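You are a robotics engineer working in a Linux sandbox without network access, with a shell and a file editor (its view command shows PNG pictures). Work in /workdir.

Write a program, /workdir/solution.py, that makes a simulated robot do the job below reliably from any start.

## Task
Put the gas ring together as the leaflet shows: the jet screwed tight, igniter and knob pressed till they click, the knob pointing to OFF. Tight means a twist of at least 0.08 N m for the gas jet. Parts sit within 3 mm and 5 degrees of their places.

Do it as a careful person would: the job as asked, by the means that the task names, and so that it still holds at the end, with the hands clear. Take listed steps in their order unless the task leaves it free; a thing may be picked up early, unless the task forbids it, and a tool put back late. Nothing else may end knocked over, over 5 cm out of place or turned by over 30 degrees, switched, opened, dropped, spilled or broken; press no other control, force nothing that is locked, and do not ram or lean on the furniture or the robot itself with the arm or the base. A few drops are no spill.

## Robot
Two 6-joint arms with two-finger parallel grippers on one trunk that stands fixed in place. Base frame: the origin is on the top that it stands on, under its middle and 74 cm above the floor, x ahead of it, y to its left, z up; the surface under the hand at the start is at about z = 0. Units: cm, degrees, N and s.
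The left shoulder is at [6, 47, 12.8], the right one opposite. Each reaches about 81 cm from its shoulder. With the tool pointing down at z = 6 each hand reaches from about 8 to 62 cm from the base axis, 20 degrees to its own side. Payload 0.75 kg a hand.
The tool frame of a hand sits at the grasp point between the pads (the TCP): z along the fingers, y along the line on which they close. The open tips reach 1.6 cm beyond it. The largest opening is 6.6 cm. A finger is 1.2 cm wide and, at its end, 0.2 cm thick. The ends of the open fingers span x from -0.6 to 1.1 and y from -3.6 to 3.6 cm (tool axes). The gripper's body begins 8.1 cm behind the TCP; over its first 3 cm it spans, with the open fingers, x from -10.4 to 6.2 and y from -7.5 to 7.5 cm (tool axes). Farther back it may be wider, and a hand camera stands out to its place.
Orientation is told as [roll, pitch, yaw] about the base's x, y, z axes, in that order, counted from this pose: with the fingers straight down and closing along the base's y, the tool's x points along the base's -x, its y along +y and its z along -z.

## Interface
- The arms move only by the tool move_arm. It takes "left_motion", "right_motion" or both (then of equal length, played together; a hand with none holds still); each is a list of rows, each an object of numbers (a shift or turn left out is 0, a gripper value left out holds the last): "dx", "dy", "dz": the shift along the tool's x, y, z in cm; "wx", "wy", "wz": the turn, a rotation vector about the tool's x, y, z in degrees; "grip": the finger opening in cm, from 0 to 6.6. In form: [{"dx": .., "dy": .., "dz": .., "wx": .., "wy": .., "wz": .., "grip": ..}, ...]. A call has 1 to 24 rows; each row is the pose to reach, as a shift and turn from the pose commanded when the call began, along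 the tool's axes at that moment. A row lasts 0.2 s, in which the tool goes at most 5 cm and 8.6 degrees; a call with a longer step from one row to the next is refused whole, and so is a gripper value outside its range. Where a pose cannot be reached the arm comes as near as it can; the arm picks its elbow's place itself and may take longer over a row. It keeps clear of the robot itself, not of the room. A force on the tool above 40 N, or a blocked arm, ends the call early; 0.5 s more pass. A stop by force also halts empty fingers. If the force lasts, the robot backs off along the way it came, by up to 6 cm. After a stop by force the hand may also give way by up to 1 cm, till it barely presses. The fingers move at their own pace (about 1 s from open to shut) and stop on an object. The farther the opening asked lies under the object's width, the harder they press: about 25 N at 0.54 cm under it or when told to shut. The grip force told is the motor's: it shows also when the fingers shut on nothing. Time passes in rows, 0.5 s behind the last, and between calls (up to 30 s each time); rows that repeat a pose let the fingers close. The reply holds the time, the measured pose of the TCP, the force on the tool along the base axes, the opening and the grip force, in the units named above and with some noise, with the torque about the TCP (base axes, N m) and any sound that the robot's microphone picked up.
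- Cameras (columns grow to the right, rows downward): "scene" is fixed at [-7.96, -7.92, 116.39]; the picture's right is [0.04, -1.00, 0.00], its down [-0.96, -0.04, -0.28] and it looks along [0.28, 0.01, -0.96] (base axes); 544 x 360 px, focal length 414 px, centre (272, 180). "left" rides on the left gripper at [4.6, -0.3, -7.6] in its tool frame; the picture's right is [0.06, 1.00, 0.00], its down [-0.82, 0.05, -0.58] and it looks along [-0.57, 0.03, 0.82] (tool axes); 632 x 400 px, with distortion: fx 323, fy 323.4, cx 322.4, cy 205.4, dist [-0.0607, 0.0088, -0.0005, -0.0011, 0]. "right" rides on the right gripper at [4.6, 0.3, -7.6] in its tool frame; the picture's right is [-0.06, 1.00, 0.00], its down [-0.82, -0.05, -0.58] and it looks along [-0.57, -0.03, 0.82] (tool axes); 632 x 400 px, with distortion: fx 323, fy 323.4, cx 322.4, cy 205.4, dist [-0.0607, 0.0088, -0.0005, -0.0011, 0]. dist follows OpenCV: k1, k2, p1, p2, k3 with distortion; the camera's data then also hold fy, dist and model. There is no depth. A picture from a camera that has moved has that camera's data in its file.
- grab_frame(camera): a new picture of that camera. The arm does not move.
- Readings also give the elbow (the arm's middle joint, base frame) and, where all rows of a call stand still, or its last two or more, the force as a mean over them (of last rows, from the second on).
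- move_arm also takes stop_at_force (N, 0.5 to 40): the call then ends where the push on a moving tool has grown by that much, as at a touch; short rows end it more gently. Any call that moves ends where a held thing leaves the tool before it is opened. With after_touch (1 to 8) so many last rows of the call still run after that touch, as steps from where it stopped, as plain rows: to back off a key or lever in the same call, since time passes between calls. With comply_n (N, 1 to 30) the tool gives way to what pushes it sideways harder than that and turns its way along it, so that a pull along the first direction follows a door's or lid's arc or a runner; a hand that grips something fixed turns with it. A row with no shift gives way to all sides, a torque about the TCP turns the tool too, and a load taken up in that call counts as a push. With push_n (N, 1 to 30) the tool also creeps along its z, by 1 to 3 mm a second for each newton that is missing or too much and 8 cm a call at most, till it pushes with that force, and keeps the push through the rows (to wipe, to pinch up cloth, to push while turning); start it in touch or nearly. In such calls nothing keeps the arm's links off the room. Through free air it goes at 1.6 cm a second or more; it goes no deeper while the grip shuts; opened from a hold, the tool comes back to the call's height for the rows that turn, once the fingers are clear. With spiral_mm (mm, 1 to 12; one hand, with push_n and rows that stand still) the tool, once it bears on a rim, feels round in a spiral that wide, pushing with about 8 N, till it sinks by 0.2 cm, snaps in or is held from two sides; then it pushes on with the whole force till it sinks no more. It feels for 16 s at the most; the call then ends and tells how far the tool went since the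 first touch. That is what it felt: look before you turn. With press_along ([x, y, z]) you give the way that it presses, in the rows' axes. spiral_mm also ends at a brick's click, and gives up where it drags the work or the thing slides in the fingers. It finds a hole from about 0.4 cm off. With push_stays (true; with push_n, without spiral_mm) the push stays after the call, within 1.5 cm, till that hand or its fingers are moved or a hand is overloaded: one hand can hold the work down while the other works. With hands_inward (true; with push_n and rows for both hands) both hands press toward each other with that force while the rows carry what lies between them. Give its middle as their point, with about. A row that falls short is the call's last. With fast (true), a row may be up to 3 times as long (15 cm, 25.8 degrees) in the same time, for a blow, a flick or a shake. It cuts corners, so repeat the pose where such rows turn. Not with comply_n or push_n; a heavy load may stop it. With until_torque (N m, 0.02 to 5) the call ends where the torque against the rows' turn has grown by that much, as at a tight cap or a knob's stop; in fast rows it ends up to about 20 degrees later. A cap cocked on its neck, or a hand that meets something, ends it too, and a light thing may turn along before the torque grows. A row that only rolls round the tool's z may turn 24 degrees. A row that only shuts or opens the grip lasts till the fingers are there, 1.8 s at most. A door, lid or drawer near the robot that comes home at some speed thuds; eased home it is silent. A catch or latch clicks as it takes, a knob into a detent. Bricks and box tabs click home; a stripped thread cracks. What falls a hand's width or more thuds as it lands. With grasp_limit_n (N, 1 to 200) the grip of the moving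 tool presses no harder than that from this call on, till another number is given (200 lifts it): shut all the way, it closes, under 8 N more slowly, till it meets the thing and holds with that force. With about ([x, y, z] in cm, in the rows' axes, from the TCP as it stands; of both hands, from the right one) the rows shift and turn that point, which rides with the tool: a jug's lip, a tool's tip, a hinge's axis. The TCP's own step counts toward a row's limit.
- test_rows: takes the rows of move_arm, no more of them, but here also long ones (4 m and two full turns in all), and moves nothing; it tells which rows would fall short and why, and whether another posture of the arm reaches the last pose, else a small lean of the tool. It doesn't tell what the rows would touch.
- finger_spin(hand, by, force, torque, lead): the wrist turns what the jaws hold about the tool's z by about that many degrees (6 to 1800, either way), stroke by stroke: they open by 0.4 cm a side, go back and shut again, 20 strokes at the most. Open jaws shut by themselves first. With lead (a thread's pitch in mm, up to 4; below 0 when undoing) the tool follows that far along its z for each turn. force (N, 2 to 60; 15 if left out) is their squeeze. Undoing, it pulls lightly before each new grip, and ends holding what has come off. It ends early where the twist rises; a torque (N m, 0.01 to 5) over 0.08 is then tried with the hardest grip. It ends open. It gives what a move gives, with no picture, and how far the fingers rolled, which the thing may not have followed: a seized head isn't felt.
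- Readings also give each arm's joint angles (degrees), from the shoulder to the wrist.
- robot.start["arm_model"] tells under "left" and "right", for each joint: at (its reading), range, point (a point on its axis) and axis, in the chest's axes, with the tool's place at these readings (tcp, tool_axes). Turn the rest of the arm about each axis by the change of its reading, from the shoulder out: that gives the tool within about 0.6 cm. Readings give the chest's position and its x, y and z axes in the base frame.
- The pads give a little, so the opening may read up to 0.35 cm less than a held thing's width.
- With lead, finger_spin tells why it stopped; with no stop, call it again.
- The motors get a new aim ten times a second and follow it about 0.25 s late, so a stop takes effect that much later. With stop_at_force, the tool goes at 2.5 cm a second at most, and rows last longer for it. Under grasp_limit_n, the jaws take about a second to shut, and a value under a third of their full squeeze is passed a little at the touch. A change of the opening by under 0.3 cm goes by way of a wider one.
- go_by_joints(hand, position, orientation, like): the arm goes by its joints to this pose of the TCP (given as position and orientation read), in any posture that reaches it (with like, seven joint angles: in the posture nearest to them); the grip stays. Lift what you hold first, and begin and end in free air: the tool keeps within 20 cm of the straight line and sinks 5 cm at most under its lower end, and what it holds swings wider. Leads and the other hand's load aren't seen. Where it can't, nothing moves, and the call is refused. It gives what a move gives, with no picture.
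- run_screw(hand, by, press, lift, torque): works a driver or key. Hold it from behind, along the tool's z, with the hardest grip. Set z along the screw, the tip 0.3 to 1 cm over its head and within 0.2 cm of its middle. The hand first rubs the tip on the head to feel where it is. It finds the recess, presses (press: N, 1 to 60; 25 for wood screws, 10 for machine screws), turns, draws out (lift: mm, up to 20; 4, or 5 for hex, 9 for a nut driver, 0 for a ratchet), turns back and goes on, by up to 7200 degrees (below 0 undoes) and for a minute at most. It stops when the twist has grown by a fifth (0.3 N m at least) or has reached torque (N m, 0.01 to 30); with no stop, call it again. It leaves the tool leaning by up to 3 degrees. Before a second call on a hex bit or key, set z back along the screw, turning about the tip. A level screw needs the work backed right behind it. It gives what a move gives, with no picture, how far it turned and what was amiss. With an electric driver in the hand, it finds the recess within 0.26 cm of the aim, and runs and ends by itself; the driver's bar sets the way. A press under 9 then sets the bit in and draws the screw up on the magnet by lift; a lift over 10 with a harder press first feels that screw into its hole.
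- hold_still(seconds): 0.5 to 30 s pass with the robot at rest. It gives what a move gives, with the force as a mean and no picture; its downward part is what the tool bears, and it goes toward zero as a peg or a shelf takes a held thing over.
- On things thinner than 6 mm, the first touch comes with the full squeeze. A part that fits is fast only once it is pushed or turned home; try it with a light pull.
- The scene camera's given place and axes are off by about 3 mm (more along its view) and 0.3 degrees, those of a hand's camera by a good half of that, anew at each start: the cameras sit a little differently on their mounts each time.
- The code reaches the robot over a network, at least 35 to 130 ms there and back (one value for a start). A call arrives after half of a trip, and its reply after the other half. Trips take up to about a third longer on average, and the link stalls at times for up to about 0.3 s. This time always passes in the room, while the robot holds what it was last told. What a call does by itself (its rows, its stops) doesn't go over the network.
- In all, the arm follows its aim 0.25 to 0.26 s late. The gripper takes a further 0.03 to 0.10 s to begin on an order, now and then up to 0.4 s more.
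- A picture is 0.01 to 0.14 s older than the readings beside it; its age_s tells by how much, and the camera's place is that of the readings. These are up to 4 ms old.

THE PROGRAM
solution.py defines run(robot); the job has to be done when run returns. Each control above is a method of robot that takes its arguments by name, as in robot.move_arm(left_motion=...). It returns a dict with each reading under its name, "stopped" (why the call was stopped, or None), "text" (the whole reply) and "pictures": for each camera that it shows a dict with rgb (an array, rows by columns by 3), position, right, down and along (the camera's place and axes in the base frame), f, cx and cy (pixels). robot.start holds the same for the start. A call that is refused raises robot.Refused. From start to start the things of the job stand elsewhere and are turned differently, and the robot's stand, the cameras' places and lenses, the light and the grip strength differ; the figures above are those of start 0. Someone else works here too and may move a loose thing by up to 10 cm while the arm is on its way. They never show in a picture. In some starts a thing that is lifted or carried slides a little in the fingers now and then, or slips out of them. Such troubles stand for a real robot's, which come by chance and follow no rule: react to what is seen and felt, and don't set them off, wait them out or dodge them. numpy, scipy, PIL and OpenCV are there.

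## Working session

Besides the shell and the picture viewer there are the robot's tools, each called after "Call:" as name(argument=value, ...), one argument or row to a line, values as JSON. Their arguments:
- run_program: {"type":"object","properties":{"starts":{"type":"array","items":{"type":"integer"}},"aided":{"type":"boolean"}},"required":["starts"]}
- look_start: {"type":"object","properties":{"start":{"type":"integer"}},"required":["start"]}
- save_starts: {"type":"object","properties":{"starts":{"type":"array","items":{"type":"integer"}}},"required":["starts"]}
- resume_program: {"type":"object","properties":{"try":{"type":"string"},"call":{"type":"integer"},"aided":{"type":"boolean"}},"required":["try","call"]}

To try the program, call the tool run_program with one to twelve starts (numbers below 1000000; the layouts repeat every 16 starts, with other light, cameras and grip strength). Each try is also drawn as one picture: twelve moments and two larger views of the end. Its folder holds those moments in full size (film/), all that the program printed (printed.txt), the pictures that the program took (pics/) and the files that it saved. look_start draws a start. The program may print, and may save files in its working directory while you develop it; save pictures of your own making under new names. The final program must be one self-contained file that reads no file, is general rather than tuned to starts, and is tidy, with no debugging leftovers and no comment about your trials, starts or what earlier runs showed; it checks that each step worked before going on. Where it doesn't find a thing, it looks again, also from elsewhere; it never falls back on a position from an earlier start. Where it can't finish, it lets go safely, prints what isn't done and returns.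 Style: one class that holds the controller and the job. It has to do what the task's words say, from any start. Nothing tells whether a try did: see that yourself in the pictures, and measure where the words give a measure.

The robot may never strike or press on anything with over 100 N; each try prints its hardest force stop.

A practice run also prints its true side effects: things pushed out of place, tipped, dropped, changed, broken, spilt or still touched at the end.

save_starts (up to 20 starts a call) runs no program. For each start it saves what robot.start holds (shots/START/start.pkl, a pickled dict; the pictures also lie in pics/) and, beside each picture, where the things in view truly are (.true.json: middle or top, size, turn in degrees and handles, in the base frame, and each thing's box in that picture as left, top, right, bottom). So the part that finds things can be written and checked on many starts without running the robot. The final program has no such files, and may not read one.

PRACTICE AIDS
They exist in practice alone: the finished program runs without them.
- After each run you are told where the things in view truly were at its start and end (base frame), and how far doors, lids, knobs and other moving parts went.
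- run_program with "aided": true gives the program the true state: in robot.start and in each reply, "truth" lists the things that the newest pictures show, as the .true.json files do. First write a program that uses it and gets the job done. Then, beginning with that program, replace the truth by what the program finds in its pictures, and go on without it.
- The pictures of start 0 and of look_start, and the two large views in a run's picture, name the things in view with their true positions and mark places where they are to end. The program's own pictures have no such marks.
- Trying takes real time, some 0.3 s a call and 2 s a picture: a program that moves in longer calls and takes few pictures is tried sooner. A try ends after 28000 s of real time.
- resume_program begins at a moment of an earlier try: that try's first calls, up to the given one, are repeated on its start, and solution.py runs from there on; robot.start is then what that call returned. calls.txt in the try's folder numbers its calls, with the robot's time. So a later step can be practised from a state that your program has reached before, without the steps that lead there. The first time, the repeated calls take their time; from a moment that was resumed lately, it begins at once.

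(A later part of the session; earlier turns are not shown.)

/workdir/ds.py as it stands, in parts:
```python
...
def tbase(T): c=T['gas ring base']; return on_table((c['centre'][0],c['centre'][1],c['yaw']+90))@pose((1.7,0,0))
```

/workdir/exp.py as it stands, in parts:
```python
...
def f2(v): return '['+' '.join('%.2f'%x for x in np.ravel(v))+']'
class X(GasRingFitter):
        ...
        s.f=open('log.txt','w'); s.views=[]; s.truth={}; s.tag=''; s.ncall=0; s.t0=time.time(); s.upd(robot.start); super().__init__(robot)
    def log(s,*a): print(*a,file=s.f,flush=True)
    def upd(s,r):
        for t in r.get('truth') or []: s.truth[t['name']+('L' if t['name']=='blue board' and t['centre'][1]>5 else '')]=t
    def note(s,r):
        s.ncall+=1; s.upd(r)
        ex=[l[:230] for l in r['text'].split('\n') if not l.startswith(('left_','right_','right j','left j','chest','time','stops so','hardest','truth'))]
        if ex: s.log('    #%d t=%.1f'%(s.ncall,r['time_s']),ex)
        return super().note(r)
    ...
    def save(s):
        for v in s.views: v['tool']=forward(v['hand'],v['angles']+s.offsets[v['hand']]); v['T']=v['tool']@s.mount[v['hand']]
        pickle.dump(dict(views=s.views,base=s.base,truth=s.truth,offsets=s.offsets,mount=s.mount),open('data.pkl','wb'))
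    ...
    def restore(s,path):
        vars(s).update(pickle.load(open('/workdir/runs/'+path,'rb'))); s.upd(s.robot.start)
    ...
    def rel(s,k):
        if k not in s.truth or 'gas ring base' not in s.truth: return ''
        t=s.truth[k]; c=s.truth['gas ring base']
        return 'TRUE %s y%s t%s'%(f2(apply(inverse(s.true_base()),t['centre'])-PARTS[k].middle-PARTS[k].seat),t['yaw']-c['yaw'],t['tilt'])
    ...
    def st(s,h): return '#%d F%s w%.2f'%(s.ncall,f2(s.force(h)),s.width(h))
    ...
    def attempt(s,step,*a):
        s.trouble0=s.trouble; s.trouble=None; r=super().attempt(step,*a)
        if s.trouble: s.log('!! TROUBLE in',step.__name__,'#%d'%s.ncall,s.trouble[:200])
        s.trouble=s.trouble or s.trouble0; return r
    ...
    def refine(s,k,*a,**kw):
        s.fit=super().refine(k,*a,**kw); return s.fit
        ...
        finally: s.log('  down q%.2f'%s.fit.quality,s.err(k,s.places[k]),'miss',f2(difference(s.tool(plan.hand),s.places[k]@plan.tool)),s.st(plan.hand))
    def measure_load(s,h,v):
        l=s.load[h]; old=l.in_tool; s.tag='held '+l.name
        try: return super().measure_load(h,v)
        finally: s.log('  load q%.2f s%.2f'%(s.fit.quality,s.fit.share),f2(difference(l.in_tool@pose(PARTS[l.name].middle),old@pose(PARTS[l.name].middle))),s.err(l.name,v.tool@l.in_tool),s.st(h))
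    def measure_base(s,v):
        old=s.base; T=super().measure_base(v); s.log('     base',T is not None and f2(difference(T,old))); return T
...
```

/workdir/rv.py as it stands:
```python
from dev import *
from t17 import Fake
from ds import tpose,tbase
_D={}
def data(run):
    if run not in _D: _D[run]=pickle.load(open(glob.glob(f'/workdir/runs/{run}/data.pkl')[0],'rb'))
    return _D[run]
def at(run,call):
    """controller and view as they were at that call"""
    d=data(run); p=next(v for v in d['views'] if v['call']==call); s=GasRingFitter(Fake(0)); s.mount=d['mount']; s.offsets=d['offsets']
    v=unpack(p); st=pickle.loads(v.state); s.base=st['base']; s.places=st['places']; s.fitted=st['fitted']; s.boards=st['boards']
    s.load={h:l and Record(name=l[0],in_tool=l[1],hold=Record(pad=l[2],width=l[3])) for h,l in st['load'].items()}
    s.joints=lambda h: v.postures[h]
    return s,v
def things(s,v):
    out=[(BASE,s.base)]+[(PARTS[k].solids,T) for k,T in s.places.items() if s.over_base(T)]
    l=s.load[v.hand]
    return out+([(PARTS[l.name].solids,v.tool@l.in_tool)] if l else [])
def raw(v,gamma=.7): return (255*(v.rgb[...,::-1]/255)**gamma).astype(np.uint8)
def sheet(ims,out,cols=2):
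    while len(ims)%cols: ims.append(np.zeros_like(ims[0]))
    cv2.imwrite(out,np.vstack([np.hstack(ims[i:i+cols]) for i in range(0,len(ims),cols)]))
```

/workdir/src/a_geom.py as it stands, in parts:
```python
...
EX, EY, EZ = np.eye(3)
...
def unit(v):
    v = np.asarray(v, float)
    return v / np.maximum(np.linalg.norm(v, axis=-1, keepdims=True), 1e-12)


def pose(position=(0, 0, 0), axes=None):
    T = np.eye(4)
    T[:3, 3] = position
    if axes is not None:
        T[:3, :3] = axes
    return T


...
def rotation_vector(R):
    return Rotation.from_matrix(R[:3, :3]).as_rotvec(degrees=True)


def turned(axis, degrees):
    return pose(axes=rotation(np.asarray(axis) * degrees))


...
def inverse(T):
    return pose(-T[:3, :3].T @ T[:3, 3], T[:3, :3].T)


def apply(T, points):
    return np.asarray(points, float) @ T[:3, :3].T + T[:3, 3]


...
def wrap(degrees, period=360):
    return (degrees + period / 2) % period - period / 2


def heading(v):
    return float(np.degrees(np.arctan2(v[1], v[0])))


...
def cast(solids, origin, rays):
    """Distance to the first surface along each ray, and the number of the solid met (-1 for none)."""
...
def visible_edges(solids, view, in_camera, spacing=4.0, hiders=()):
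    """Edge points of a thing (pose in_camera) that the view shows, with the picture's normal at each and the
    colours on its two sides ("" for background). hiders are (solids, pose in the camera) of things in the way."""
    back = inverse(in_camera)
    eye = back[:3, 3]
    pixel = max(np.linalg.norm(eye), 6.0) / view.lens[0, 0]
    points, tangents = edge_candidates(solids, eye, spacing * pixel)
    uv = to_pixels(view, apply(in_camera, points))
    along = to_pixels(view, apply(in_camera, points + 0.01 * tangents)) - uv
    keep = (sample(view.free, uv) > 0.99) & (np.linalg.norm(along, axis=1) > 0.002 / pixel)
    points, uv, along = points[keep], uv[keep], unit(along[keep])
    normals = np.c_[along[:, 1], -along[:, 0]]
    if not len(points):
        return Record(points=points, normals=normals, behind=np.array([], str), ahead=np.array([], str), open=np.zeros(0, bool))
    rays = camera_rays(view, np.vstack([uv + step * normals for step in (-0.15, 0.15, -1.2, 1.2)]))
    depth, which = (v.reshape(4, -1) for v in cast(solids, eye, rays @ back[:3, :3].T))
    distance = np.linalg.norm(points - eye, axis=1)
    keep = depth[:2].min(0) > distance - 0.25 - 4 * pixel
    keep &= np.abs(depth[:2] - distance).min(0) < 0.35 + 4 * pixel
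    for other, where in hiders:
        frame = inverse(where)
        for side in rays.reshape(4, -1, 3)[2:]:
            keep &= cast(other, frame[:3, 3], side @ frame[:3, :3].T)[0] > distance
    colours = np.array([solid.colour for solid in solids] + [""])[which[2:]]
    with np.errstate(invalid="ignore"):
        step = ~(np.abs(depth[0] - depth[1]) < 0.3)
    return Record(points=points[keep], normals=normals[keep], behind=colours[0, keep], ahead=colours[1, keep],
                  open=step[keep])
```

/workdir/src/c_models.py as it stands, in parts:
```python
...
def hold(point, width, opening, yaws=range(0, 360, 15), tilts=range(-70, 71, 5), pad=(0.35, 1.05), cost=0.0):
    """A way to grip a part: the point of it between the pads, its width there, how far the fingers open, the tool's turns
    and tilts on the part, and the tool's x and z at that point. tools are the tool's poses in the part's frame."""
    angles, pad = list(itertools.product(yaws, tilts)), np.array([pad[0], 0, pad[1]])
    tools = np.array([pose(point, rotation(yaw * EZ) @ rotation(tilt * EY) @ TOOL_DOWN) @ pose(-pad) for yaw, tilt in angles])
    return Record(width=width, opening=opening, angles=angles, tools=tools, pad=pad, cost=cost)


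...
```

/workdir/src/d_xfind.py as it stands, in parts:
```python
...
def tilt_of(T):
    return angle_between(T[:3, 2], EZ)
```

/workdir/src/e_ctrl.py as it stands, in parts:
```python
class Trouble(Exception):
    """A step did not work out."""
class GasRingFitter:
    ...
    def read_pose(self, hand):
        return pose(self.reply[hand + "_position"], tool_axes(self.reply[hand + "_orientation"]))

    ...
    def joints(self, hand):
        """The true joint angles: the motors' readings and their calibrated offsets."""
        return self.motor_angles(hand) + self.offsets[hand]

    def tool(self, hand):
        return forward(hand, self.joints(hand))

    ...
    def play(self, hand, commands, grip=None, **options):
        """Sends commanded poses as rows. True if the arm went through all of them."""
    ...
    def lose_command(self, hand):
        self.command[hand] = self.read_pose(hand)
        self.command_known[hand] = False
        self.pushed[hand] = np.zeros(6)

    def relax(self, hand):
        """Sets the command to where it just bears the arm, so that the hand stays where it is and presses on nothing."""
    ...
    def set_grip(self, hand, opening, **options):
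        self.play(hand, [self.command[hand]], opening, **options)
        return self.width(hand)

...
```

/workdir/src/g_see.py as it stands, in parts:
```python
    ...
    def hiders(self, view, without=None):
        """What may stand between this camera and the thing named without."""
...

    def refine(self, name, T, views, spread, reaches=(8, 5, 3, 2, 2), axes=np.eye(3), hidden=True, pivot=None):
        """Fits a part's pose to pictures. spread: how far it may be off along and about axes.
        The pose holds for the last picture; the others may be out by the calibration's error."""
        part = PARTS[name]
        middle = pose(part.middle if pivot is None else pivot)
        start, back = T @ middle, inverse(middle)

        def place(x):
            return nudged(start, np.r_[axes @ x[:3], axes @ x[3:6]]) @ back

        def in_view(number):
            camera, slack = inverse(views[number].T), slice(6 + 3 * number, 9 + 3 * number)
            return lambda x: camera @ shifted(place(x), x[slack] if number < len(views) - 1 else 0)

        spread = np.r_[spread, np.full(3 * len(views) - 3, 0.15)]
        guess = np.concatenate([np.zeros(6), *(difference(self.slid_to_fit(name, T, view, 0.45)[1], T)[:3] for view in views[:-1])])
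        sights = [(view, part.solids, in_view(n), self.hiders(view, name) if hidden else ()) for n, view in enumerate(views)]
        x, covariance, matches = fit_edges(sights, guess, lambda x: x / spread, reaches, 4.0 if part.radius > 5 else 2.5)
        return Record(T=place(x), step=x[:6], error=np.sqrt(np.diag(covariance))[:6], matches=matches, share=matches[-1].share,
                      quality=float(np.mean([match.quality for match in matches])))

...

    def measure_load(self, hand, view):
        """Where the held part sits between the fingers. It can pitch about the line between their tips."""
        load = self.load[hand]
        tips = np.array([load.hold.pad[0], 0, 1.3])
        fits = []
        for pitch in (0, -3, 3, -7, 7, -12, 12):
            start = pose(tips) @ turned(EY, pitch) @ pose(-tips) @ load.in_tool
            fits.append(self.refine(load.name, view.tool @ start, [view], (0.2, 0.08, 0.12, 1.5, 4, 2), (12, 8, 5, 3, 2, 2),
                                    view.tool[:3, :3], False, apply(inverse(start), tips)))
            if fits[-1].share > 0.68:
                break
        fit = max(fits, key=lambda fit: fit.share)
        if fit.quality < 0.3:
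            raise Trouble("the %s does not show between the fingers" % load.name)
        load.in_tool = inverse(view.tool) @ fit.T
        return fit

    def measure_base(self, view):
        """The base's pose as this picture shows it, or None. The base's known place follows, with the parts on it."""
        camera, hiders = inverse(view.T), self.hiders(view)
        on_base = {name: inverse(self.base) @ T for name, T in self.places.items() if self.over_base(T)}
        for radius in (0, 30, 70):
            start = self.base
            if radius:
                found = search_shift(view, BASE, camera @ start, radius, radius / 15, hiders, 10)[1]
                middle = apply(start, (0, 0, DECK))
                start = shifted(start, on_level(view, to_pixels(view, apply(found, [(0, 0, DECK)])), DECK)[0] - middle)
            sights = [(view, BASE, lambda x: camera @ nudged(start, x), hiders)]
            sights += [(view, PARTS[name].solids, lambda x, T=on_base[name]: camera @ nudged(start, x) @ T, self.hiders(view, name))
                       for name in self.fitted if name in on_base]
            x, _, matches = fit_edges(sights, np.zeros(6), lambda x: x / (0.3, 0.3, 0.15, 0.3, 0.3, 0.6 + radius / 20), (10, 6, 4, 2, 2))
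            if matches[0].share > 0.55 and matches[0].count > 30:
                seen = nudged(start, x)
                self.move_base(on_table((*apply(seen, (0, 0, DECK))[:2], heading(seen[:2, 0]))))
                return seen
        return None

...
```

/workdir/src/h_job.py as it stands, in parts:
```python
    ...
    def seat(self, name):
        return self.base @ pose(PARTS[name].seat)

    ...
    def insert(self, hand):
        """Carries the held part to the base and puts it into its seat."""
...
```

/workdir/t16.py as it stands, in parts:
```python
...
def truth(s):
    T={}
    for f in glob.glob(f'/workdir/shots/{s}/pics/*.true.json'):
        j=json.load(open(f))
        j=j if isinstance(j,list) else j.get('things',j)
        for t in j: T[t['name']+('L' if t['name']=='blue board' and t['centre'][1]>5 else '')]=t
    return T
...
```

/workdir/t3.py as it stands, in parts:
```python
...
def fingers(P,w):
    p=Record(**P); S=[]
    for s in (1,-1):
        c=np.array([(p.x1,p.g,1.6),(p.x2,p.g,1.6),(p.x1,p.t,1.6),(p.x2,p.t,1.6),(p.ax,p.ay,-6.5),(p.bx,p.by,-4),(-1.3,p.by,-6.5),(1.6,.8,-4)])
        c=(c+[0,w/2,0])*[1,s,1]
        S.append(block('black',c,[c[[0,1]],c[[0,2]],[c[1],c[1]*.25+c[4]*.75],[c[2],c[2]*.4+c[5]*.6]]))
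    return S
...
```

View /workdir/v/a.jpg

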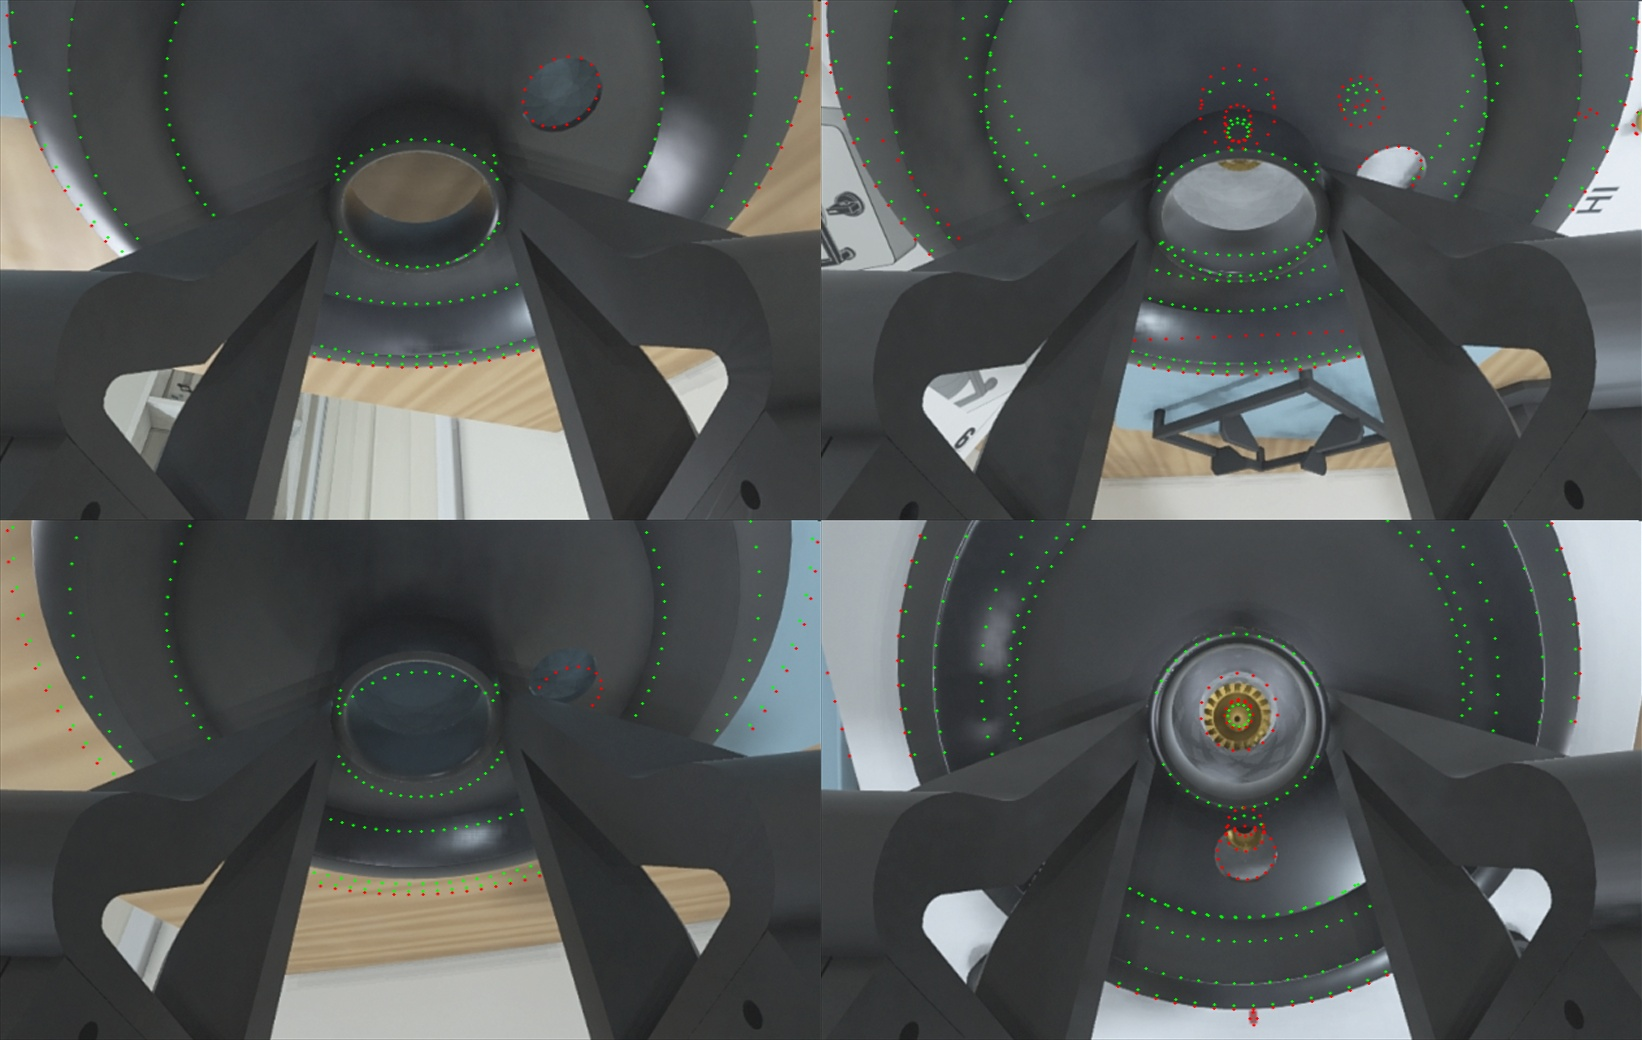

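View /workdir/v/b.jpg

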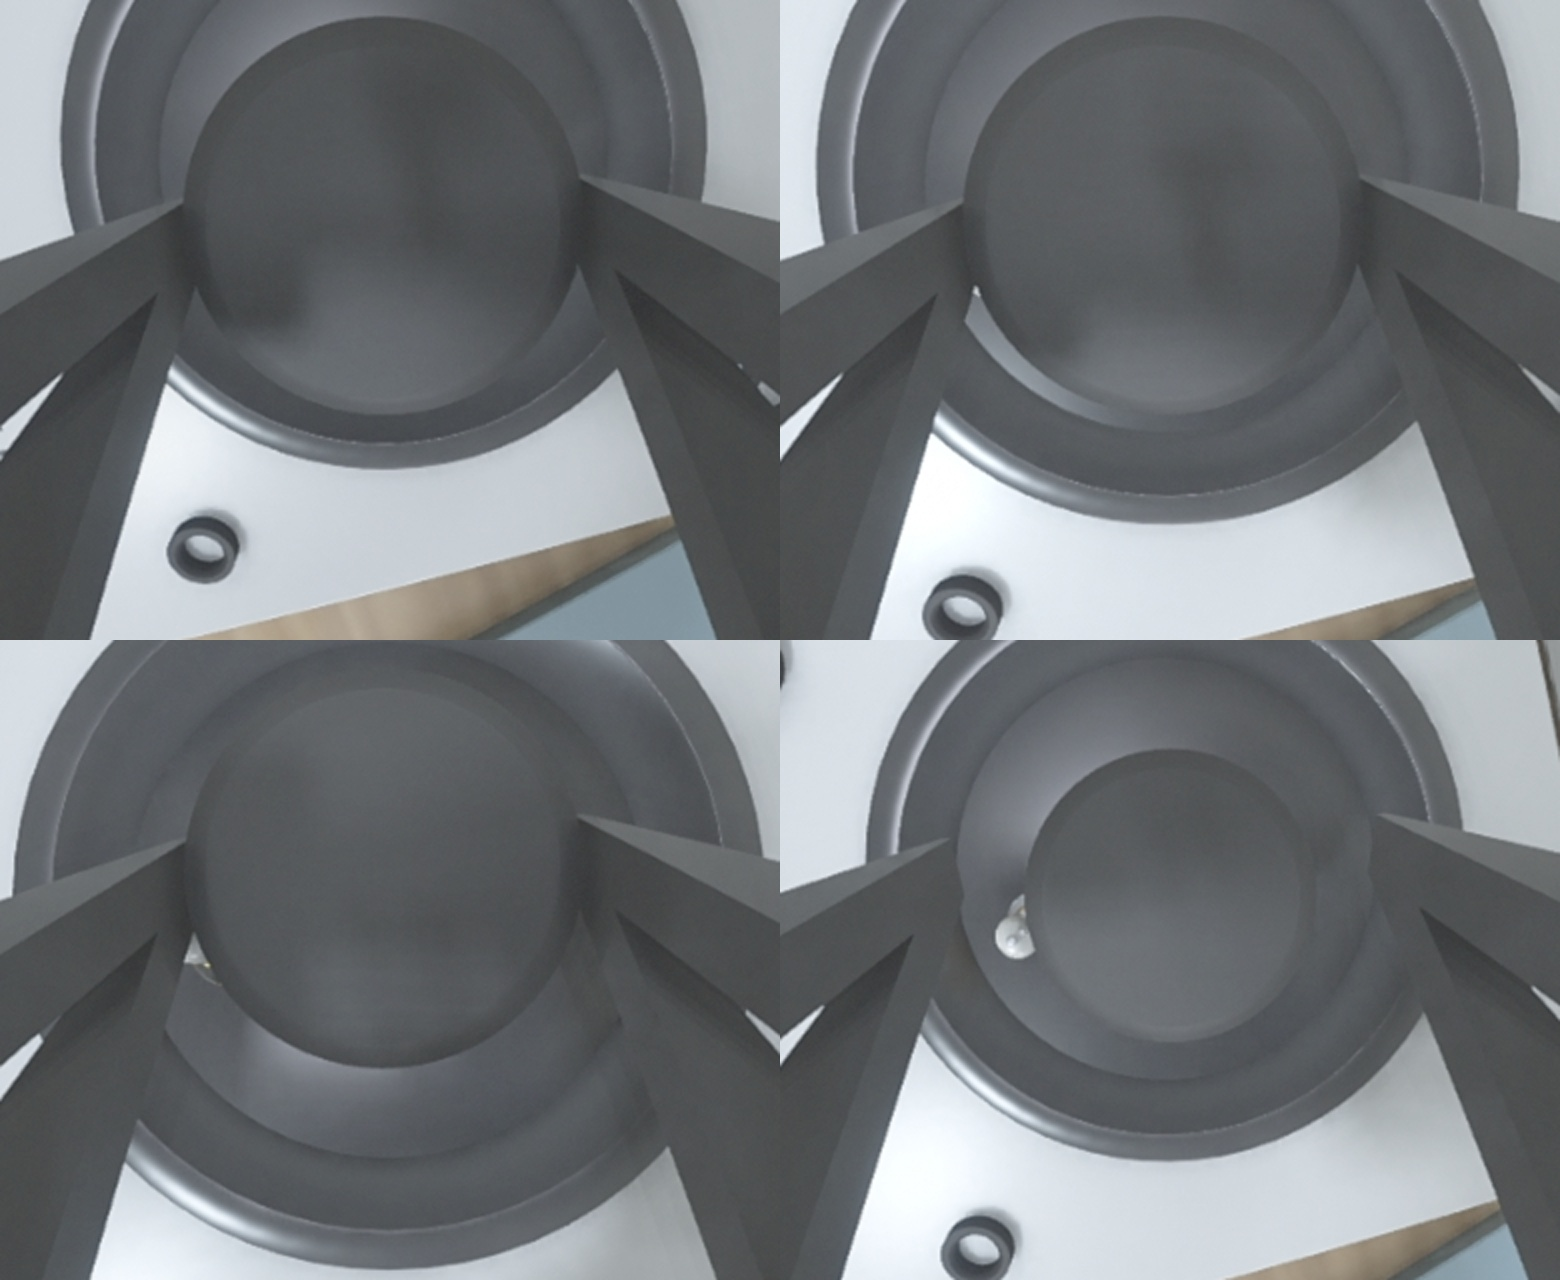

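```bash
cd /workdir; cat > ed.py <<'E'
def sub(path,old,new,count=1):
    path='/workdir/src/'+path; s=open(path).read(); assert old in s,(path,old); open(path,'w').write(s.replace(old,new,count))
def between(path,a,b,new):
    path='/workdir/src/'+path; s=open(path).read(); i=s.index(a); j=s.index(b,i) if b else len(s); open(path,'w').write(s[:i]+new+s[j:])
E
python - <<'E'
from ed import *
between('a_geom.py','    for other, where in hiders:\n','    with np.errstate(invalid="ignore"):\n        step','''    colours, backdrop = np.array([solid.colour for solid in solids] + [""], object)[which[2:]], np.full((2, len(points)), np.inf)
    for other, where in hiders:
        frame = inverse(where)
        far, met = (v.reshape(2, -1) for v in cast(other, frame[:3, 3], rays[2 * len(points):] @ frame[:3, :3].T))
        keep &= far.min(0) > distance
        shows = (which[2:] < 0) & (far < backdrop)
        colours[shows] = np.array(["black" if solid.colour == "black" else "" for solid in other], object)[met[shows]]
        backdrop = np.minimum(far, backdrop)
''')
sub('a_geom.py','''colours on its two sides ("" for background). hiders are (solids, pose in the camera) of things in the way."""''',
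'''colours on its two sides ("" for a background that is not black). hiders are (solids, pose in the camera) of other things."""''')
between('g_see.py','    def measure_load(','    def measure_base(','''    def measure_load(self, hand, view):
        """Where the held part sits between the fingers. It can slide in them, and pitch about the line between their tips."""
        load, best = self.load[hand], Record(merit=0.0)
        tips, down = np.array([load.hold.pad[0], 0, 1.3]), unit(-view.tool[2, :3] * (1, 0, 1))
        axis = load.in_tool[:3, 2]
        level = wrap(heading(-down[[2, 0]]) - heading(axis[[2, 0]]))
        changes = [(0, 0, 0), *[(level, 0, 0)] * (3 < abs(level) < 25), (0, 0.35, 0), (0, 0.7, 0), (-8, 0, 0), (8, 0, 0), (0, 1.05, 0),
                   *((0, drop, aside) for drop in (0, 0.5) for aside in (-0.45, 0.45)), (-16, 0, 0), (16, 0, 0), (0, -0.4, 0)]
        for number, (pitch, drop, aside) in enumerate(changes):
            start = pose(tips + drop * down + aside * np.cross(EY, down)) @ turned(EY, pitch) @ pose(-tips) @ load.in_tool
            fit = self.refine(load.name, view.tool @ start, [view], (0.2, 0.08, 0.15, 1.2, 2.5, 2), (10, 7, 5, 3, 2, 2),
                              view.tool[:3, :3], apply(inverse(start), tips))
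            fit.merit = fit.quality - (0.1 if abs(pitch) > 3 and pitch != level else 0.05 if number else 0)
            best = max(best, fit, key=lambda fit: fit.merit)
            if best.merit > 0.48:
                break
        if best.merit < 0.2:
            raise Trouble("the %s does not show between the fingers" % load.name)
        load.in_tool = inverse(view.tool) @ best.T
        return best

''')
sub('g_see.py','axes=np.eye(3), hidden=True, pivot=None','axes=np.eye(3), pivot=None')
sub('g_see.py','self.hiders(view, name) if hidden else ())','self.hiders(view, name))')
E
cat > t46.py <<'E'
from rv import *
import exp
def err(v,k,T):
    t=v.truth[k]; B=tbase(v.truth); 
    return 'err%s T%.0f/%s'%(exp.f2(apply(T,PARTS[k].middle)-t['centre']),tilt_of(T),t['tilt'])+('' if PARTS[k].round else ' y%.0f'%wrap(heading(T[:2,0])-t['yaw']-90,90 if k==SUPPORT else 360))
for run in sys.argv[2:]:
  last=None
  for p in data(run)['views']:
    s,v=at(run,p['call']); l=s.load[v.hand]
    if not l or sys.argv[1] not in l.name: last=None; continue
    if last is not None: l.in_tool=last
    t=time.time()
    try: f=s.measure_load(v.hand,v); print(p['call'],'q%.2f'%f.quality,exp.f2(f.step),err(v,l.name,f.T),'%.1fs'%(time.time()-t))
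    except Trouble as e: print(p['call'],e)
    if l.name!=COVER: last=l.in_tool
E
python t46.py cover 026_start2 026_start9; python t46.py bowl 026_start2 | head -40
```

```text
494 q0.94 [0.03 -0.00 0.01 0.08 -0.10 0.06] err[-0.76 -0.06 0.03] T0/0 0.0s
497 q0.82 [-0.02 0.00 -0.01 -0.02 0.01 -0.01] err[-0.38 -0.20 0.06] T0/0 0.0s
505 q0.73 [-0.01 0.00 0.03 -0.05 1.40 -0.04] err[-0.34 -0.15 -0.02] T1/4 0.0s
513 q0.61 [-0.17 0.00 -0.12 -0.13 0.43 -0.24] err[-0.35 -0.19 -0.00] T1/2 0.0s
516 q0.58 [0.01 0.01 -0.01 0.01 0.07 0.00] err[-0.33 -0.32 0.00] T10/2 0.0s
518 q0.69 [-0.00 0.00 -0.01 0.01 0.14 0.00] err[-0.34 -0.31 0.04] T0/10 0.0s
524 q0.60 [0.00 -0.00 -0.00 0.03 0.27 0.04] err[-0.32 -0.27 0.01] T1/9 0.0s
318 q0.93 [0.02 -0.00 0.00 0.17 0.03 0.12] err[-0.59 -0.23 -0.02] T5/5 0.0s
320 q0.66 [-0.01 0.00 -0.01 0.16 -0.01 0.11] err[-0.26 -0.36 0.06] T0/1 0.0s
323 q0.63 [-0.00 -0.00 -0.00 0.03 0.37 0.02] err[-0.32 -0.36 0.03] T0/0 0.0s
329 q0.37 [0.00 0.00 -0.00 0.02 0.09 0.02] err[-0.29 -0.30 0.09] T1/2 0.5s
332 q0.55 [-0.03 0.02 0.35 0.02 -0.12 0.03] err[-0.39 -0.29 -0.08] T12/1 0.0s
335 q0.57 [0.01 0.02 0.01 0.14 -0.20 0.30] err[-0.37 -0.28 0.11] T1/20 0.0s
343 q0.49 [-0.16 -0.01 -0.08 0.03 -0.26 0.01] err[-0.29 -0.30 0.04] T0/1 0.0s
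347 q0.95 [-0.18 -0.02 -0.08 0.03 0.15 0.02] err[-0.53 -0.21 0.00] T5/4 0.0s
369 q0.95 [0.00 -0.00 0.04 -0.02 0.11 -0.00] err[-0.53 -0.23 0.00] T5/5 0.0s
371 q0.59 [-0.00 -0.00 -0.01 0.01 -0.18 0.00] err[-0.26 -0.34 -0.00] T0/0 0.0s
376 q0.49 [-0.00 0.00 -0.00 0.05 0.59 0.02] err[-0.23 -0.39 0.05] T1/1 0.0s
380 q0.47 [0.01 -0.00 0.01 0.00 -0.15 0.00] err[-0.31 -0.38 0.10] T0/1 0.6s
136 q0.48 [-0.02 0.00 0.01 -0.00 0.19 -0.77] err[-0.68 -0.28 -0.16] T1/1 y-0 0.3s
160 q0.51 [-0.05 0.01 -0.01 0.20 0.17 0.53] err[-0.75 -0.30 -0.11] T1/0 y-1 0.0s
162 q0.52 [-0.00 0.02 -0.00 0.22 0.04 0.28] err[-0.42 -0.21 -0.04] T0/0 y-2 0.0s
165 q0.43 [0.30 -0.02 0.05 -0.07 0.84 0.11] err[-0.50 -0.31 -0.06] T0/1 y-2 0.3s
167 q0.51 [0.18 -0.01 -0.01 -0.32 -0.95 -0.71] err[-0.70 -0.33 -0.10] T1/1 y-2 0.0s
194 q0.53 [0.04 0.01 0.01 0.26 -0.25 0.82] err[-0.61 -0.24 -0.11] T0/0 y-2 0.0s
196 q0.52 [-0.01 0.01 -0.00 -0.01 0.04 -0.50] err[-0.42 -0.16 -0.05] T0/0 y-1 0.0s
199 q0.53 [0.01 -0.01 -0.00 0.03 -0.04 0.56] err[-0.63 -0.28 -0.06] T1/1 y-2 0.0s
220 q0.49 [-0.04 0.01 -0.02 0.03 -0.15 -0.63] err[-0.64 -0.29 -0.12] T0/0 y-0 0.0s
222 q0.51 [0.00 -0.01 -0.00 -0.06 0.01 0.07] err[-0.36 -0.19 -0.10] T0/0 y-0 0.0s
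225 q0.47 [-0.08 0.01 -0.34 0.06 -0.03 0.03] err[-0.68 -0.25 -0.08] T0/0 y0 0.3s
245 q0.53 [0.02 0.01 0.03 0.24 -0.16 0.83] err[-0.65 -0.24 -0.08] T0/0 y-2 0.0s
247 q0.52 [-0.01 0.01 -0.00 -0.03 0.05 -0.36] err[-0.32 -0.24 -0.10] T0/0 y-2 0.0s
250 q0.51 [0.06 -0.01 0.21 -0.55 -0.07 -1.50] err[-0.63 -0.27 -0.07] T1/0 y-2 0.0s
273 q0.54 [-0.01 0.01 0.00 -0.04 -0.01 0.04] err[-0.58 -0.25 -0.08] T0/0 y-1 0.0s
275 q0.57 [-0.01 0.00 0.00 0.00 0.11 0.00] err[-0.37 -0.22 -0.05] T0/1 y-0 0.0s
278 q0.55 [-0.01 -0.00 -0.07 -0.12 -0.47 0.12] err[-0.64 -0.23 -0.12] T1/1 y3 0.1s
301 q0.62 [0.00 -0.01 0.01 1.35 -0.03 0.80] err[-0.68 -0.27 -0.15] T1/1 y0 0.0s
303 q0.71 [0.01 0.00 0.01 -0.25 -0.25 0.62] err[-0.32 -0.21 -0.10] T1/1 y-1 0.1s
306 q0.67 [0.00 -0.00 -0.00 0.06 -0.01 -0.23] err[-0.31 -0.22 -0.13] T0/0 y-0 0.0s
309 q0.66 [-0.02 0.01 -0.01 0.13 0.23 -0.27] err[-0.69 -0.24 -0.14] T1/2 y-0 0.0s
334 q0.47 [-0.09 0.01 -0.36 0.21 0.03 -0.60] err[-0.65 -0.29 -0.06] T1/1 y-0 0.3s
336 q0.52 [-0.01 -0.00 -0.00 0.00 0.05 0.07] err[-0.38 -0.25 -0.10] T1/1 y-1 0.1s
338 q0.48 [-0.01 -0.00 0.00 -0.13 0.07 -0.40] err[-0.28 -0.15 -0.09] T0/0 y0 0.1s
346 q0.50 [-0.11 0.00 -0.04 -0.46 3.33 -2.00] err[-0.25 -0.12 -0.06] T1/1 y1 0.0s
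```

```bash
cd /workdir; python - <<'E'
s=open('exp.py').read()
s=s.replace('''        s.ncall+=1; s.upd(r)
        ex=''','''        s.ncall+=1; s.upd(r); s.guard()
        ex=''')
s=s.replace('''    def log(s,*a)''','''    LIMIT=1700; TROUBLES=7; ntrouble=0
    def guard(s):
        if time.time()-s.t0>s.LIMIT or s.ntrouble>s.TROUBLES or os.path.exists('/workdir/STOP'): raise SystemError('dev guard')
    def log(s,*a)''')
s=s.replace('''        if s.trouble: s.log(''','''        if s.trouble: s.ntrouble+=1; s.log(''')
open('exp.py','w').write(s)
E
cat > solution.py <<'E'
import sys; sys.path.insert(0,'/workdir')
from exp import *
def run(robot):
    s=X(robot); s.restore('026_start2/state_120.pkl'); s.ncall=115; h='left'; s.lose_command(h); s.fitted=[]
    def say(m):
        T=s.tool(h); s.log(m,'q6 %.1f'%s.joints(h)[5],'pad',f2(apply(T,(0,0,1.05))-s.seat(JET)[:3,3]),s.st(h),'G',s.reply[h+'_grip_force'],'Tq',f2(s.reply[h+'_wrist_torque']),s.rel(JET),'t=%.0f'%s.reply['time_s'])
    def roll(by,grip=None,**o):
        n=int(np.ceil(abs(by)/23)); c=s.command[h]; return s.play(h,[c@turned(EZ,by*(i+1)/n) for i in range(n)],grip,**o)
    say('start'); sg=-SIDE[h]
    try:
        for stroke in range(5):
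            roll(-150-sg*s.joints(h)[5]); say('back')
            s.set_grip(h,0); say('shut')
            for k in range(4):
                roll(75); say('  turned')
            r=s.note(robot.hold_still(seconds=1.5)); say('  still')
            s.set_grip(h,2.6); say('open')
        for tq in (.06,.08,.1,.12):
            roll(-100-sg*s.joints(h)[5]); s.set_grip(h,0); say('shut'); roll(120,until_torque=tq); say('until %s'%tq); s.set_grip(h,2.6); say('open')
    finally: s.save()
E
```

```text
(no output)
```

Call:
resume_program(
  try="026_start2",
  call=115,
  aided=true,
)

```text
start 2: the program ran to its end; ended at 311 s after 56 calls; force stops 0; side effects: none; picture: runs/027_start2/film.png
truly, at the start (base frame, cm): gas ring base middle [35.0, 4.0, 3.8], turned -90.0 degrees; drip bowl middle [48.7, -36.3, 1.9], turned 149.0 degrees; burner body middle [28.7, -31.5, 2.7], turned -65.0 degrees; flame crown middle [19.1, -21.1, 1.3], turned 148.0 degrees; burner cover middle [22.0, -40.8, 0.7], turned -102.0 degrees; pan support middle [34.4, 39.1, 3.4], turned 126.0 degrees; gas jet middle [15.7, 24.0, 0.9], turned -134.0 degrees; igniter middle [30.8, 19.3, 1.7], turned -6.0 degrees; control knob middle [17.4, 13.1, 1.2], turned 66.0 degrees; blue board middle [37.1, -28.2, 0.5], turned -72.0 degrees; leaflet middle [60.5, 4.0, 13.3], turned -90.0 degrees; blue board middle [33.9, 34.4, 1.0], turned -106.0 degrees
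truly, at the end (base frame, cm): gas ring base middle [36.3, 2.0, 3.8], turned -92.0 degrees; drip bowl middle [48.7, -36.3, 1.9], turned 149.0 degrees; burner body middle [28.7, -31.5, 2.7], turned -65.0 degrees; flame crown middle [19.1, -21.1, 1.3], turned 148.0 degrees; burner cover middle [22.0, -40.8, 0.7], turned -102.0 degrees; pan support middle [34.4, 39.1, 3.4], turned 126.0 degrees; igniter middle [30.8, 19.3, 1.7], turned -6.0 degrees; control knob middle [17.4, 13.1, 1.2], turned 66.0 degrees; leaflet middle [60.5, 4.0, 13.3], turned -90.0 degrees; blue board middle [37.1, -28.2, 0.5], turned -72.0 degrees; blue board middle [33.9, 34.4, 1.0], turned -106.0 degrees
```

```bash
cd /workdir; cut -c1-190 runs/027*/log.txt
```

```text
start q6 25.0 pad [0.18 -0.11 1.11] #115 F[-1.10 0.10 1.00] w3.40 G 0.0 Tq [-0.11 -0.03 -0.01] TRUE [0.00 0.00 0.35] y-16.0 t0 t=220
back q6 149.5 pad [0.07 0.08 0.83] #116 F[-1.20 1.50 -0.50] w3.40 G 0.1 Tq [0.05 0.00 -0.04] TRUE [0.00 0.00 0.35] y-16.0 t0 t=222
shut q6 150.1 pad [0.04 -0.05 0.83] #117 F[-0.20 0.00 2.60] w1.55 G 32.6 Tq [0.03 0.10 0.01] TRUE [0.00 0.00 0.35] y-14.0 t0 t=223
  turned q6 75.8 pad [-0.07 -0.01 0.80] #118 F[-3.50 3.20 2.10] w1.55 G 32.6 Tq [-0.16 -0.06 0.04] TRUE [0.00 0.00 0.35] y-88.0 t0 t=225
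  turned q6 0.5 pad [-0.04 0.10 0.77] #119 F[-1.30 1.10 1.50] w1.55 G 33.5 Tq [0.08 -0.06 0.05] TRUE [0.00 0.00 0.35] y196.0 t0 t=226
  turned q6 -74.4 pad [0.06 0.09 0.77] #120 F[-0.50 0.90 2.40] w1.55 G 33.1 Tq [0.07 -0.05 0.00] TRUE [0.00 0.00 0.35] y122.0 t0 t=228
  turned q6 -149.3 pad [0.09 -0.01 0.74] #121 F[-1.40 -0.30 0.50] w1.55 G 33.1 Tq [0.00 -0.05 -0.02] TRUE [0.00 0.00 0.25] y47.0 t0 t=229
  still q6 -149.4 pad [0.08 -0.01 0.74] #122 F[-1.00 2.10 -0.20] w1.55 G 33.3 Tq [-0.10 -0.04 0.02] TRUE [0.00 0.00 0.25] y47.0 t0 t=231
open q6 -149.9 pad [0.14 -0.06 0.71] #123 F[1.40 -1.60 0.70] w2.59 G 0.1 Tq [0.11 0.04 -0.03] TRUE [0.00 0.00 0.25] y47.0 t0 t=232
back q6 149.4 pad [0.06 0.00 0.55] #124 F[0.70 -0.40 0.50] w2.59 G 0.1 Tq [-0.01 -0.01 -0.02] TRUE [0.00 0.00 0.25] y47.0 t0 t=236
shut q6 150.1 pad [0.02 -0.06 0.65] #125 F[-0.90 0.70 -0.90] w1.54 G 33.4 Tq [-0.07 0.06 0.06] TRUE [0.00 0.00 0.25] y46.0 t0 t=237
  turned q6 75.4 pad [-0.03 0.01 0.64] #126 F[-2.50 2.40 0.90] w1.54 G 33.4 Tq [-0.13 -0.16 0.05] TRUE [0.00 0.00 0.25] y-30.0 t0 t=238
  turned q6 0.3 pad [-0.03 0.10 0.63] #127 F[-2.20 1.50 -0.20] w1.53 G 33.3 Tq [0.01 -0.09 0.03] TRUE [0.00 0.00 0.25] y254.0 t0 t=239
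  turned q6 -74.5 pad [0.05 0.08 0.63] #128 F[-0.20 -0.10 -0.20] w1.53 G 33.2 Tq [0.04 -0.14 0.05] TRUE [0.00 0.00 0.25] y178.0 t0 t=241
  turned q6 -149.2 pad [0.10 0.00 0.65] #129 F[-0.90 -0.40 0.00] w1.53 G 32.8 Tq [-0.12 -0.07 0.04] TRUE [0.00 0.00 0.15] y103.0 t0 t=242
  still q6 -149.5 pad [0.09 0.00 0.65] #130 F[-2.00 0.70 0.00] w1.53 G 32.9 Tq [-0.05 -0.11 0.00] TRUE [0.00 0.00 0.15] y103.0 t0 t=244
open q6 -150.0 pad [0.14 -0.03 0.64] #131 F[1.20 -2.90 0.70] w2.63 G 0.0 Tq [0.06 0.03 0.03] TRUE [0.00 0.00 0.15] y103.0 t0 t=245
back q6 149.3 pad [0.08 0.07 0.65] #132 F[-1.10 2.20 -0.10] w2.63 G 0.0 Tq [-0.04 0.00 0.00] TRUE [0.00 0.00 0.15] y103.0 t0 t=249
shut q6 149.8 pad [0.01 0.01 0.67] #133 F[1.10 -1.00 3.30] w1.56 G 33.0 Tq [0.05 0.03 -0.04] TRUE [0.00 0.00 0.15] y105.0 t0 t=250
  turned q6 75.4 pad [-0.02 0.02 0.65] #134 F[-1.80 1.90 0.20] w1.55 G 33.2 Tq [-0.18 -0.08 0.02] TRUE [0.00 0.00 0.15] y34.0 t0 t=251
  turned q6 0.6 pad [0.00 0.03 0.64] #135 F[-0.90 1.00 0.00] w1.55 G 33.2 Tq [-0.11 -0.06 0.04] TRUE [0.00 0.00 0.15] y-38.0 t0 t=252
  turned q6 -74.4 pad [0.01 0.05 0.65] #136 F[-2.20 0.50 -0.40] w1.52 G 33.1 Tq [-0.10 -0.15 0.09] TRUE [0.00 0.00 0.15] y248.0 t0 t=254
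  turned q6 -148.3 pad [0.03 0.02 0.65] #137 F[-1.50 0.20 -0.90] w1.52 G 33.0 Tq [-0.20 -0.04 0.20] TRUE [0.00 0.00 0.05] y175.0 t0 t=255
  still q6 -148.5 pad [0.03 0.02 0.64] #138 F[0.20 -1.20 3.90] w1.52 G 33.0 Tq [-0.11 -0.04 0.23] TRUE [0.00 0.00 0.05] y175.0 t0 t=257
open q6 -150.3 pad [0.30 0.43 0.65] #139 F[-1.20 2.60 4.60] w2.53 G 0.0 Tq [0.05 0.04 -0.03] TRUE [0.00 0.00 0.05] y176.0 t0 t=258
back q6 150.0 pad [0.20 0.21 0.67] #140 F[-1.70 2.30 -0.10] w2.59 G 0.1 Tq [-0.06 -0.01 -0.03] TRUE [0.00 0.00 0.05] y176.0 t0 t=262
shut q6 150.0 pad [0.03 0.04 0.68] #141 F[0.30 -0.60 2.20] w1.58 G 33.2 Tq [0.01 0.01 -0.05] TRUE [0.00 0.00 0.05] y179.0 t0 t=263
  turned q6 75.8 pad [0.04 0.02 0.66] #142 F[-0.10 -1.10 0.20] w1.58 G 32.9 Tq [-0.03 -0.04 0.01] TRUE [0.00 0.00 0.05] y105.0 t0 t=264
  turned q6 0.9 pad [0.03 0.00 0.63] #143 F[-1.10 0.80 -0.80] w1.58 G 33.7 Tq [-0.04 -0.06 0.03] TRUE [0.00 0.00 0.05] y31.0 t0 t=266
  turned q6 -74.3 pad [0.25 0.29 0.66] #144 F[0.30 1.90 0.00] w1.53 G 33.2 Tq [0.06 0.00 0.08] TRUE [0.00 0.00 0.05] y-15.0 t0 t=267
    #145 t=269.1 ['stopped in row 4 (left hand): the held thing left the tool; the commanded pose is now the measured one']
  turned q6 -142.0 pad [1.37 0.44 0.80] #145 F[1.00 -1.40 -0.50] w0.00 G 24.5 Tq [0.05 -0.01 0.00] TRUE [0.00 0.00 0.05] y-14.0 t0 t=269
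  still q6 -142.0 pad [1.37 0.45 0.79] #146 F[0.90 -1.20 -0.50] w0.00 G 24.9 Tq [0.03 0.00 -0.02] TRUE [0.00 0.00 0.05] y-14.0 t0 t=271
open q6 -142.0 pad [1.41 0.49 0.78] #147 F[1.30 -1.60 0.60] w2.60 G 0.0 Tq [0.02 0.01 -0.02] TRUE [0.00 0.00 0.05] y-14.0 t0 t=272
back q6 149.7 pad [1.39 0.45 0.87] #148 F[0.20 -0.50 0.00] w2.60 G 0.0 Tq [0.00 -0.03 -0.01] TRUE [0.00 -0.04 0.05] y-14.0 t0 t=276
shut q6 149.9 pad [0.91 0.50 0.68] #149 F[-2.60 2.60 0.00] w0.00 G 25.3 Tq [0.06 0.07 -0.06] TRUE [-0.00 0.06 0.05] y-15.0 t0 t=277
  turned q6 75.5 pad [1.32 0.58 0.82] #150 F[-0.90 0.80 -0.10] w0.00 G 26.1 Tq [0.00 0.03 -0.02] TRUE [-0.00 0.06 0.05] y-15.0 t0 t=278
  turned q6 0.8 pad [1.34 0.59 0.83] #151 F[0.20 0.80 0.70] w0.00 G 25.4 Tq [0.04 0.06 0.01] TRUE [-0.00 0.06 0.05] y-15.0 t0 t=280
  turned q6 -74.5 pad [1.35 0.51 0.81] #152 F[0.60 -0.40 -0.30] w0.00 G 25.3 Tq [0.02 0.06 0.04] TRUE [-0.00 0.06 0.05] y-15.0 t0 t=281
  turned q6 -149.5 pad [1.35 0.55 0.82] #153 F[0.10 1.30 -0.10] w0.00 G 25.6 Tq [0.01 0.00 0.00] TRUE [-0.00 0.06 0.05] y-15.0 t0 t=282
  still q6 -149.7 pad [1.35 0.54 0.82] #154 F[0.80 0.00 -0.10] w0.00 G 25.7 Tq [0.00 0.07 -0.01] TRUE [-0.00 0.06 0.05] y-15.0 t0 t=284
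open q6 -150.3 pad [1.67 1.11 0.83] #155 F[-1.90 5.60 2.80] w2.54 G 0.0 Tq [0.00 0.09 -0.09] TRUE [-0.00 0.06 0.05] y-15.0 t0 t=286
shut q6 100.5 pad [1.28 0.71 0.91] #157 F[-2.40 2.70 -0.90] w0.01 G 25.0 Tq [0.04 0.07 0.00] TRUE [0.00 -0.04 0.05] y-15.0 t0 t=290
until 0.06 q6 -19.0 pad [1.41 0.55 0.93] #158 F[1.20 -1.30 0.70] w0.01 G 25.7 Tq [0.06 0.03 -0.03] TRUE [0.00 -0.04 0.05] y-15.0 t0 t=292
open q6 -19.4 pad [1.44 0.47 0.88] #159 F[1.10 -1.20 0.30] w2.61 G 0.1 Tq [0.07 0.03 0.02] TRUE [0.00 -0.04 0.05] y-15.0 t0 t=293
shut q6 100.0 pad [1.47 0.49 0.90] #161 F[0.30 -0.30 1.30] w0.01 G 24.2 Tq [0.00 0.05 -0.01] TRUE [0.00 -0.04 0.05] y-15.0 t0 t=296
until 0.08 q6 -19.6 pad [1.43 0.50 0.89] #162 F[-0.50 0.60 -0.70] w0.01 G 24.0 Tq [-0.03 -0.03 0.05] TRUE [0.00 -0.04 0.05] y-15.0 t0 t=298
open q6 -20.0 pad [1.40 0.53 0.89] #163 F[-0.10 0.70 0.20] w2.58 G 0.0 Tq [-0.05 -0.02 0.05] TRUE [0.00 -0.04 0.05] y-15.0 t0 t=299
shut q6 99.8 pad [1.43 0.54 0.92] #165 F[0.80 -0.40 -0.20] w0.01 G 24.0 Tq [0.06 0.06 -0.01] TRUE [0.00 -0.04 0.05] y-15.0 t0 t=302
until 0.1 q6 -19.6 pad [1.40 0.56 0.91] #166 F[-2.20 1.30 -0.20] w0.01 G 23.9 Tq [-0.03 -0.06 0.00] TRUE [0.00 -0.04 0.05] y-15.0 t0 t=304
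open q6 -19.9 pad [1.41 0.66 0.94] #167 F[-2.20 3.70 -1.10] w2.61 G 0.0 Tq [-0.06 -0.04 0.03] TRUE [0.00 -0.04 0.05] y-15.0 t0 t=305
shut q6 99.7 pad [1.37 0.56 0.93] #169 F[-2.50 3.60 0.40] w0.00 G 25.8 Tq [-0.10 -0.04 -0.02] TRUE [0.00 -0.04 0.05] y-15.0 t0 t=308
until 0.12 q6 -20.2 pad [1.40 0.56 0.93] #170 F[-0.40 0.50 0.50] w0.00 G 25.8 Tq [-0.02 -0.07 -0.01] TRUE [0.00 -0.04 0.05] y-15.0 t0 t=310
open q6 -20.3 pad [1.39 0.56 0.93] #171 F[-0.40 0.20 0.10] w2.59 G 0.0 Tq [0.06 0.00 -0.02] TRUE [0.00 -0.04 0.05] y-15.0 t0 t=311
```

```bash
cd /workdir
cat > solution.py <<'E'
import sys; sys.path.insert(0,'/workdir')
from exp import *
def run(robot):
    s=X(robot); s.restore('026_start2/state_120.pkl'); s.ncall=115; h='left'; s.lose_command(h); s.fitted=[]
    def say(m):
        T=s.tool(h); s.log(m,'q6 %.1f'%s.joints(h)[5],'lag %.2f'%rotation_vector(inverse(s.read_pose(h))@s.command[h])[2],'pad',f2(apply(T,(0,0,1.05))-s.seat(JET)[:3,3]),s.st(h),'Tq',s.reply[h+'_wrist_torque'][2],s.rel(JET)[16:],f2(s.truth['gas ring base']['centre'][:2]))
    def roll(by,step=23,**o):
        n=int(np.ceil(abs(by)/step)); c=s.command[h]; return s.play(h,[c@turned(EZ,by*(i+1)/n) for i in range(n)],**o)
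    s.relax(h); say('start'); sg=-SIDE[h]; stops=0
    try:
        for stroke in range(9):
            roll(-144-sg*s.joints(h)[5]); 
            s.set_grip(h,0); say('shut')
            ok=roll(288,12,until_torque=.08); say('  turned %s'%ok)
            s.set_grip(h,2.6); say('open')
            if not ok:
                s.relax(h); roll(-30); roll(3); s.set_grip(h,0); say('shut')
                for k in range(10): roll(1.5); say('    slow')
                s.set_grip(h,2.6); say('open'); stops+=1
                if stops==3: break
    finally: s.save()
E
```

```text
(no output)
```

Call:
resume_program(
  try="026_start2",
  call=115,
  aided=true,
)

```text
start 2: the program ran to its end; ended at 315 s after 70 calls; force stops 0; side effects: none; picture: runs/028_start2/film.png
truly, at the start (base frame, cm): gas ring base middle [35.0, 4.0, 3.8], turned -90.0 degrees; drip bowl middle [48.7, -36.3, 1.9], turned 149.0 degrees; burner body middle [28.7, -31.5, 2.7], turned -65.0 degrees; flame crown middle [19.1, -21.1, 1.3], turned 148.0 degrees; burner cover middle [22.0, -40.8, 0.7], turned -102.0 degrees; pan support middle [34.4, 39.1, 3.4], turned 126.0 degrees; gas jet middle [15.7, 24.0, 0.9], turned -134.0 degrees; igniter middle [30.8, 19.3, 1.7], turned -6.0 degrees; control knob middle [17.4, 13.1, 1.2], turned 66.0 degrees; blue board middle [37.1, -28.2, 0.5], turned -72.0 degrees; leaflet middle [60.5, 4.0, 13.3], turned -90.0 degrees; blue board middle [33.9, 34.4, 1.0], turned -106.0 degrees
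truly, at the end (base frame, cm): gas ring base middle [35.0, 4.0, 3.8], turned -90.0 degrees; drip bowl middle [48.7, -36.3, 1.9], turned 149.0 degrees; burner body middle [28.7, -31.5, 2.7], turned -65.0 degrees; flame crown middle [19.1, -21.1, 1.3], turned 148.0 degrees; burner cover middle [22.0, -40.8, 0.7], turned -102.0 degrees; pan support middle [34.4, 39.1, 3.4], turned 126.0 degrees; gas jet middle [36.7, 4.0, 6.5], turned -120.0 degrees; control knob middle [17.4, 13.1, 1.2], turned 66.0 degrees; leaflet middle [60.5, 4.0, 13.3], turned -90.0 degrees; blue board middle [37.1, -28.2, 0.5], turned -72.0 degrees; blue board middle [33.9, 34.4, 1.0], turned -106.0 degrees
```

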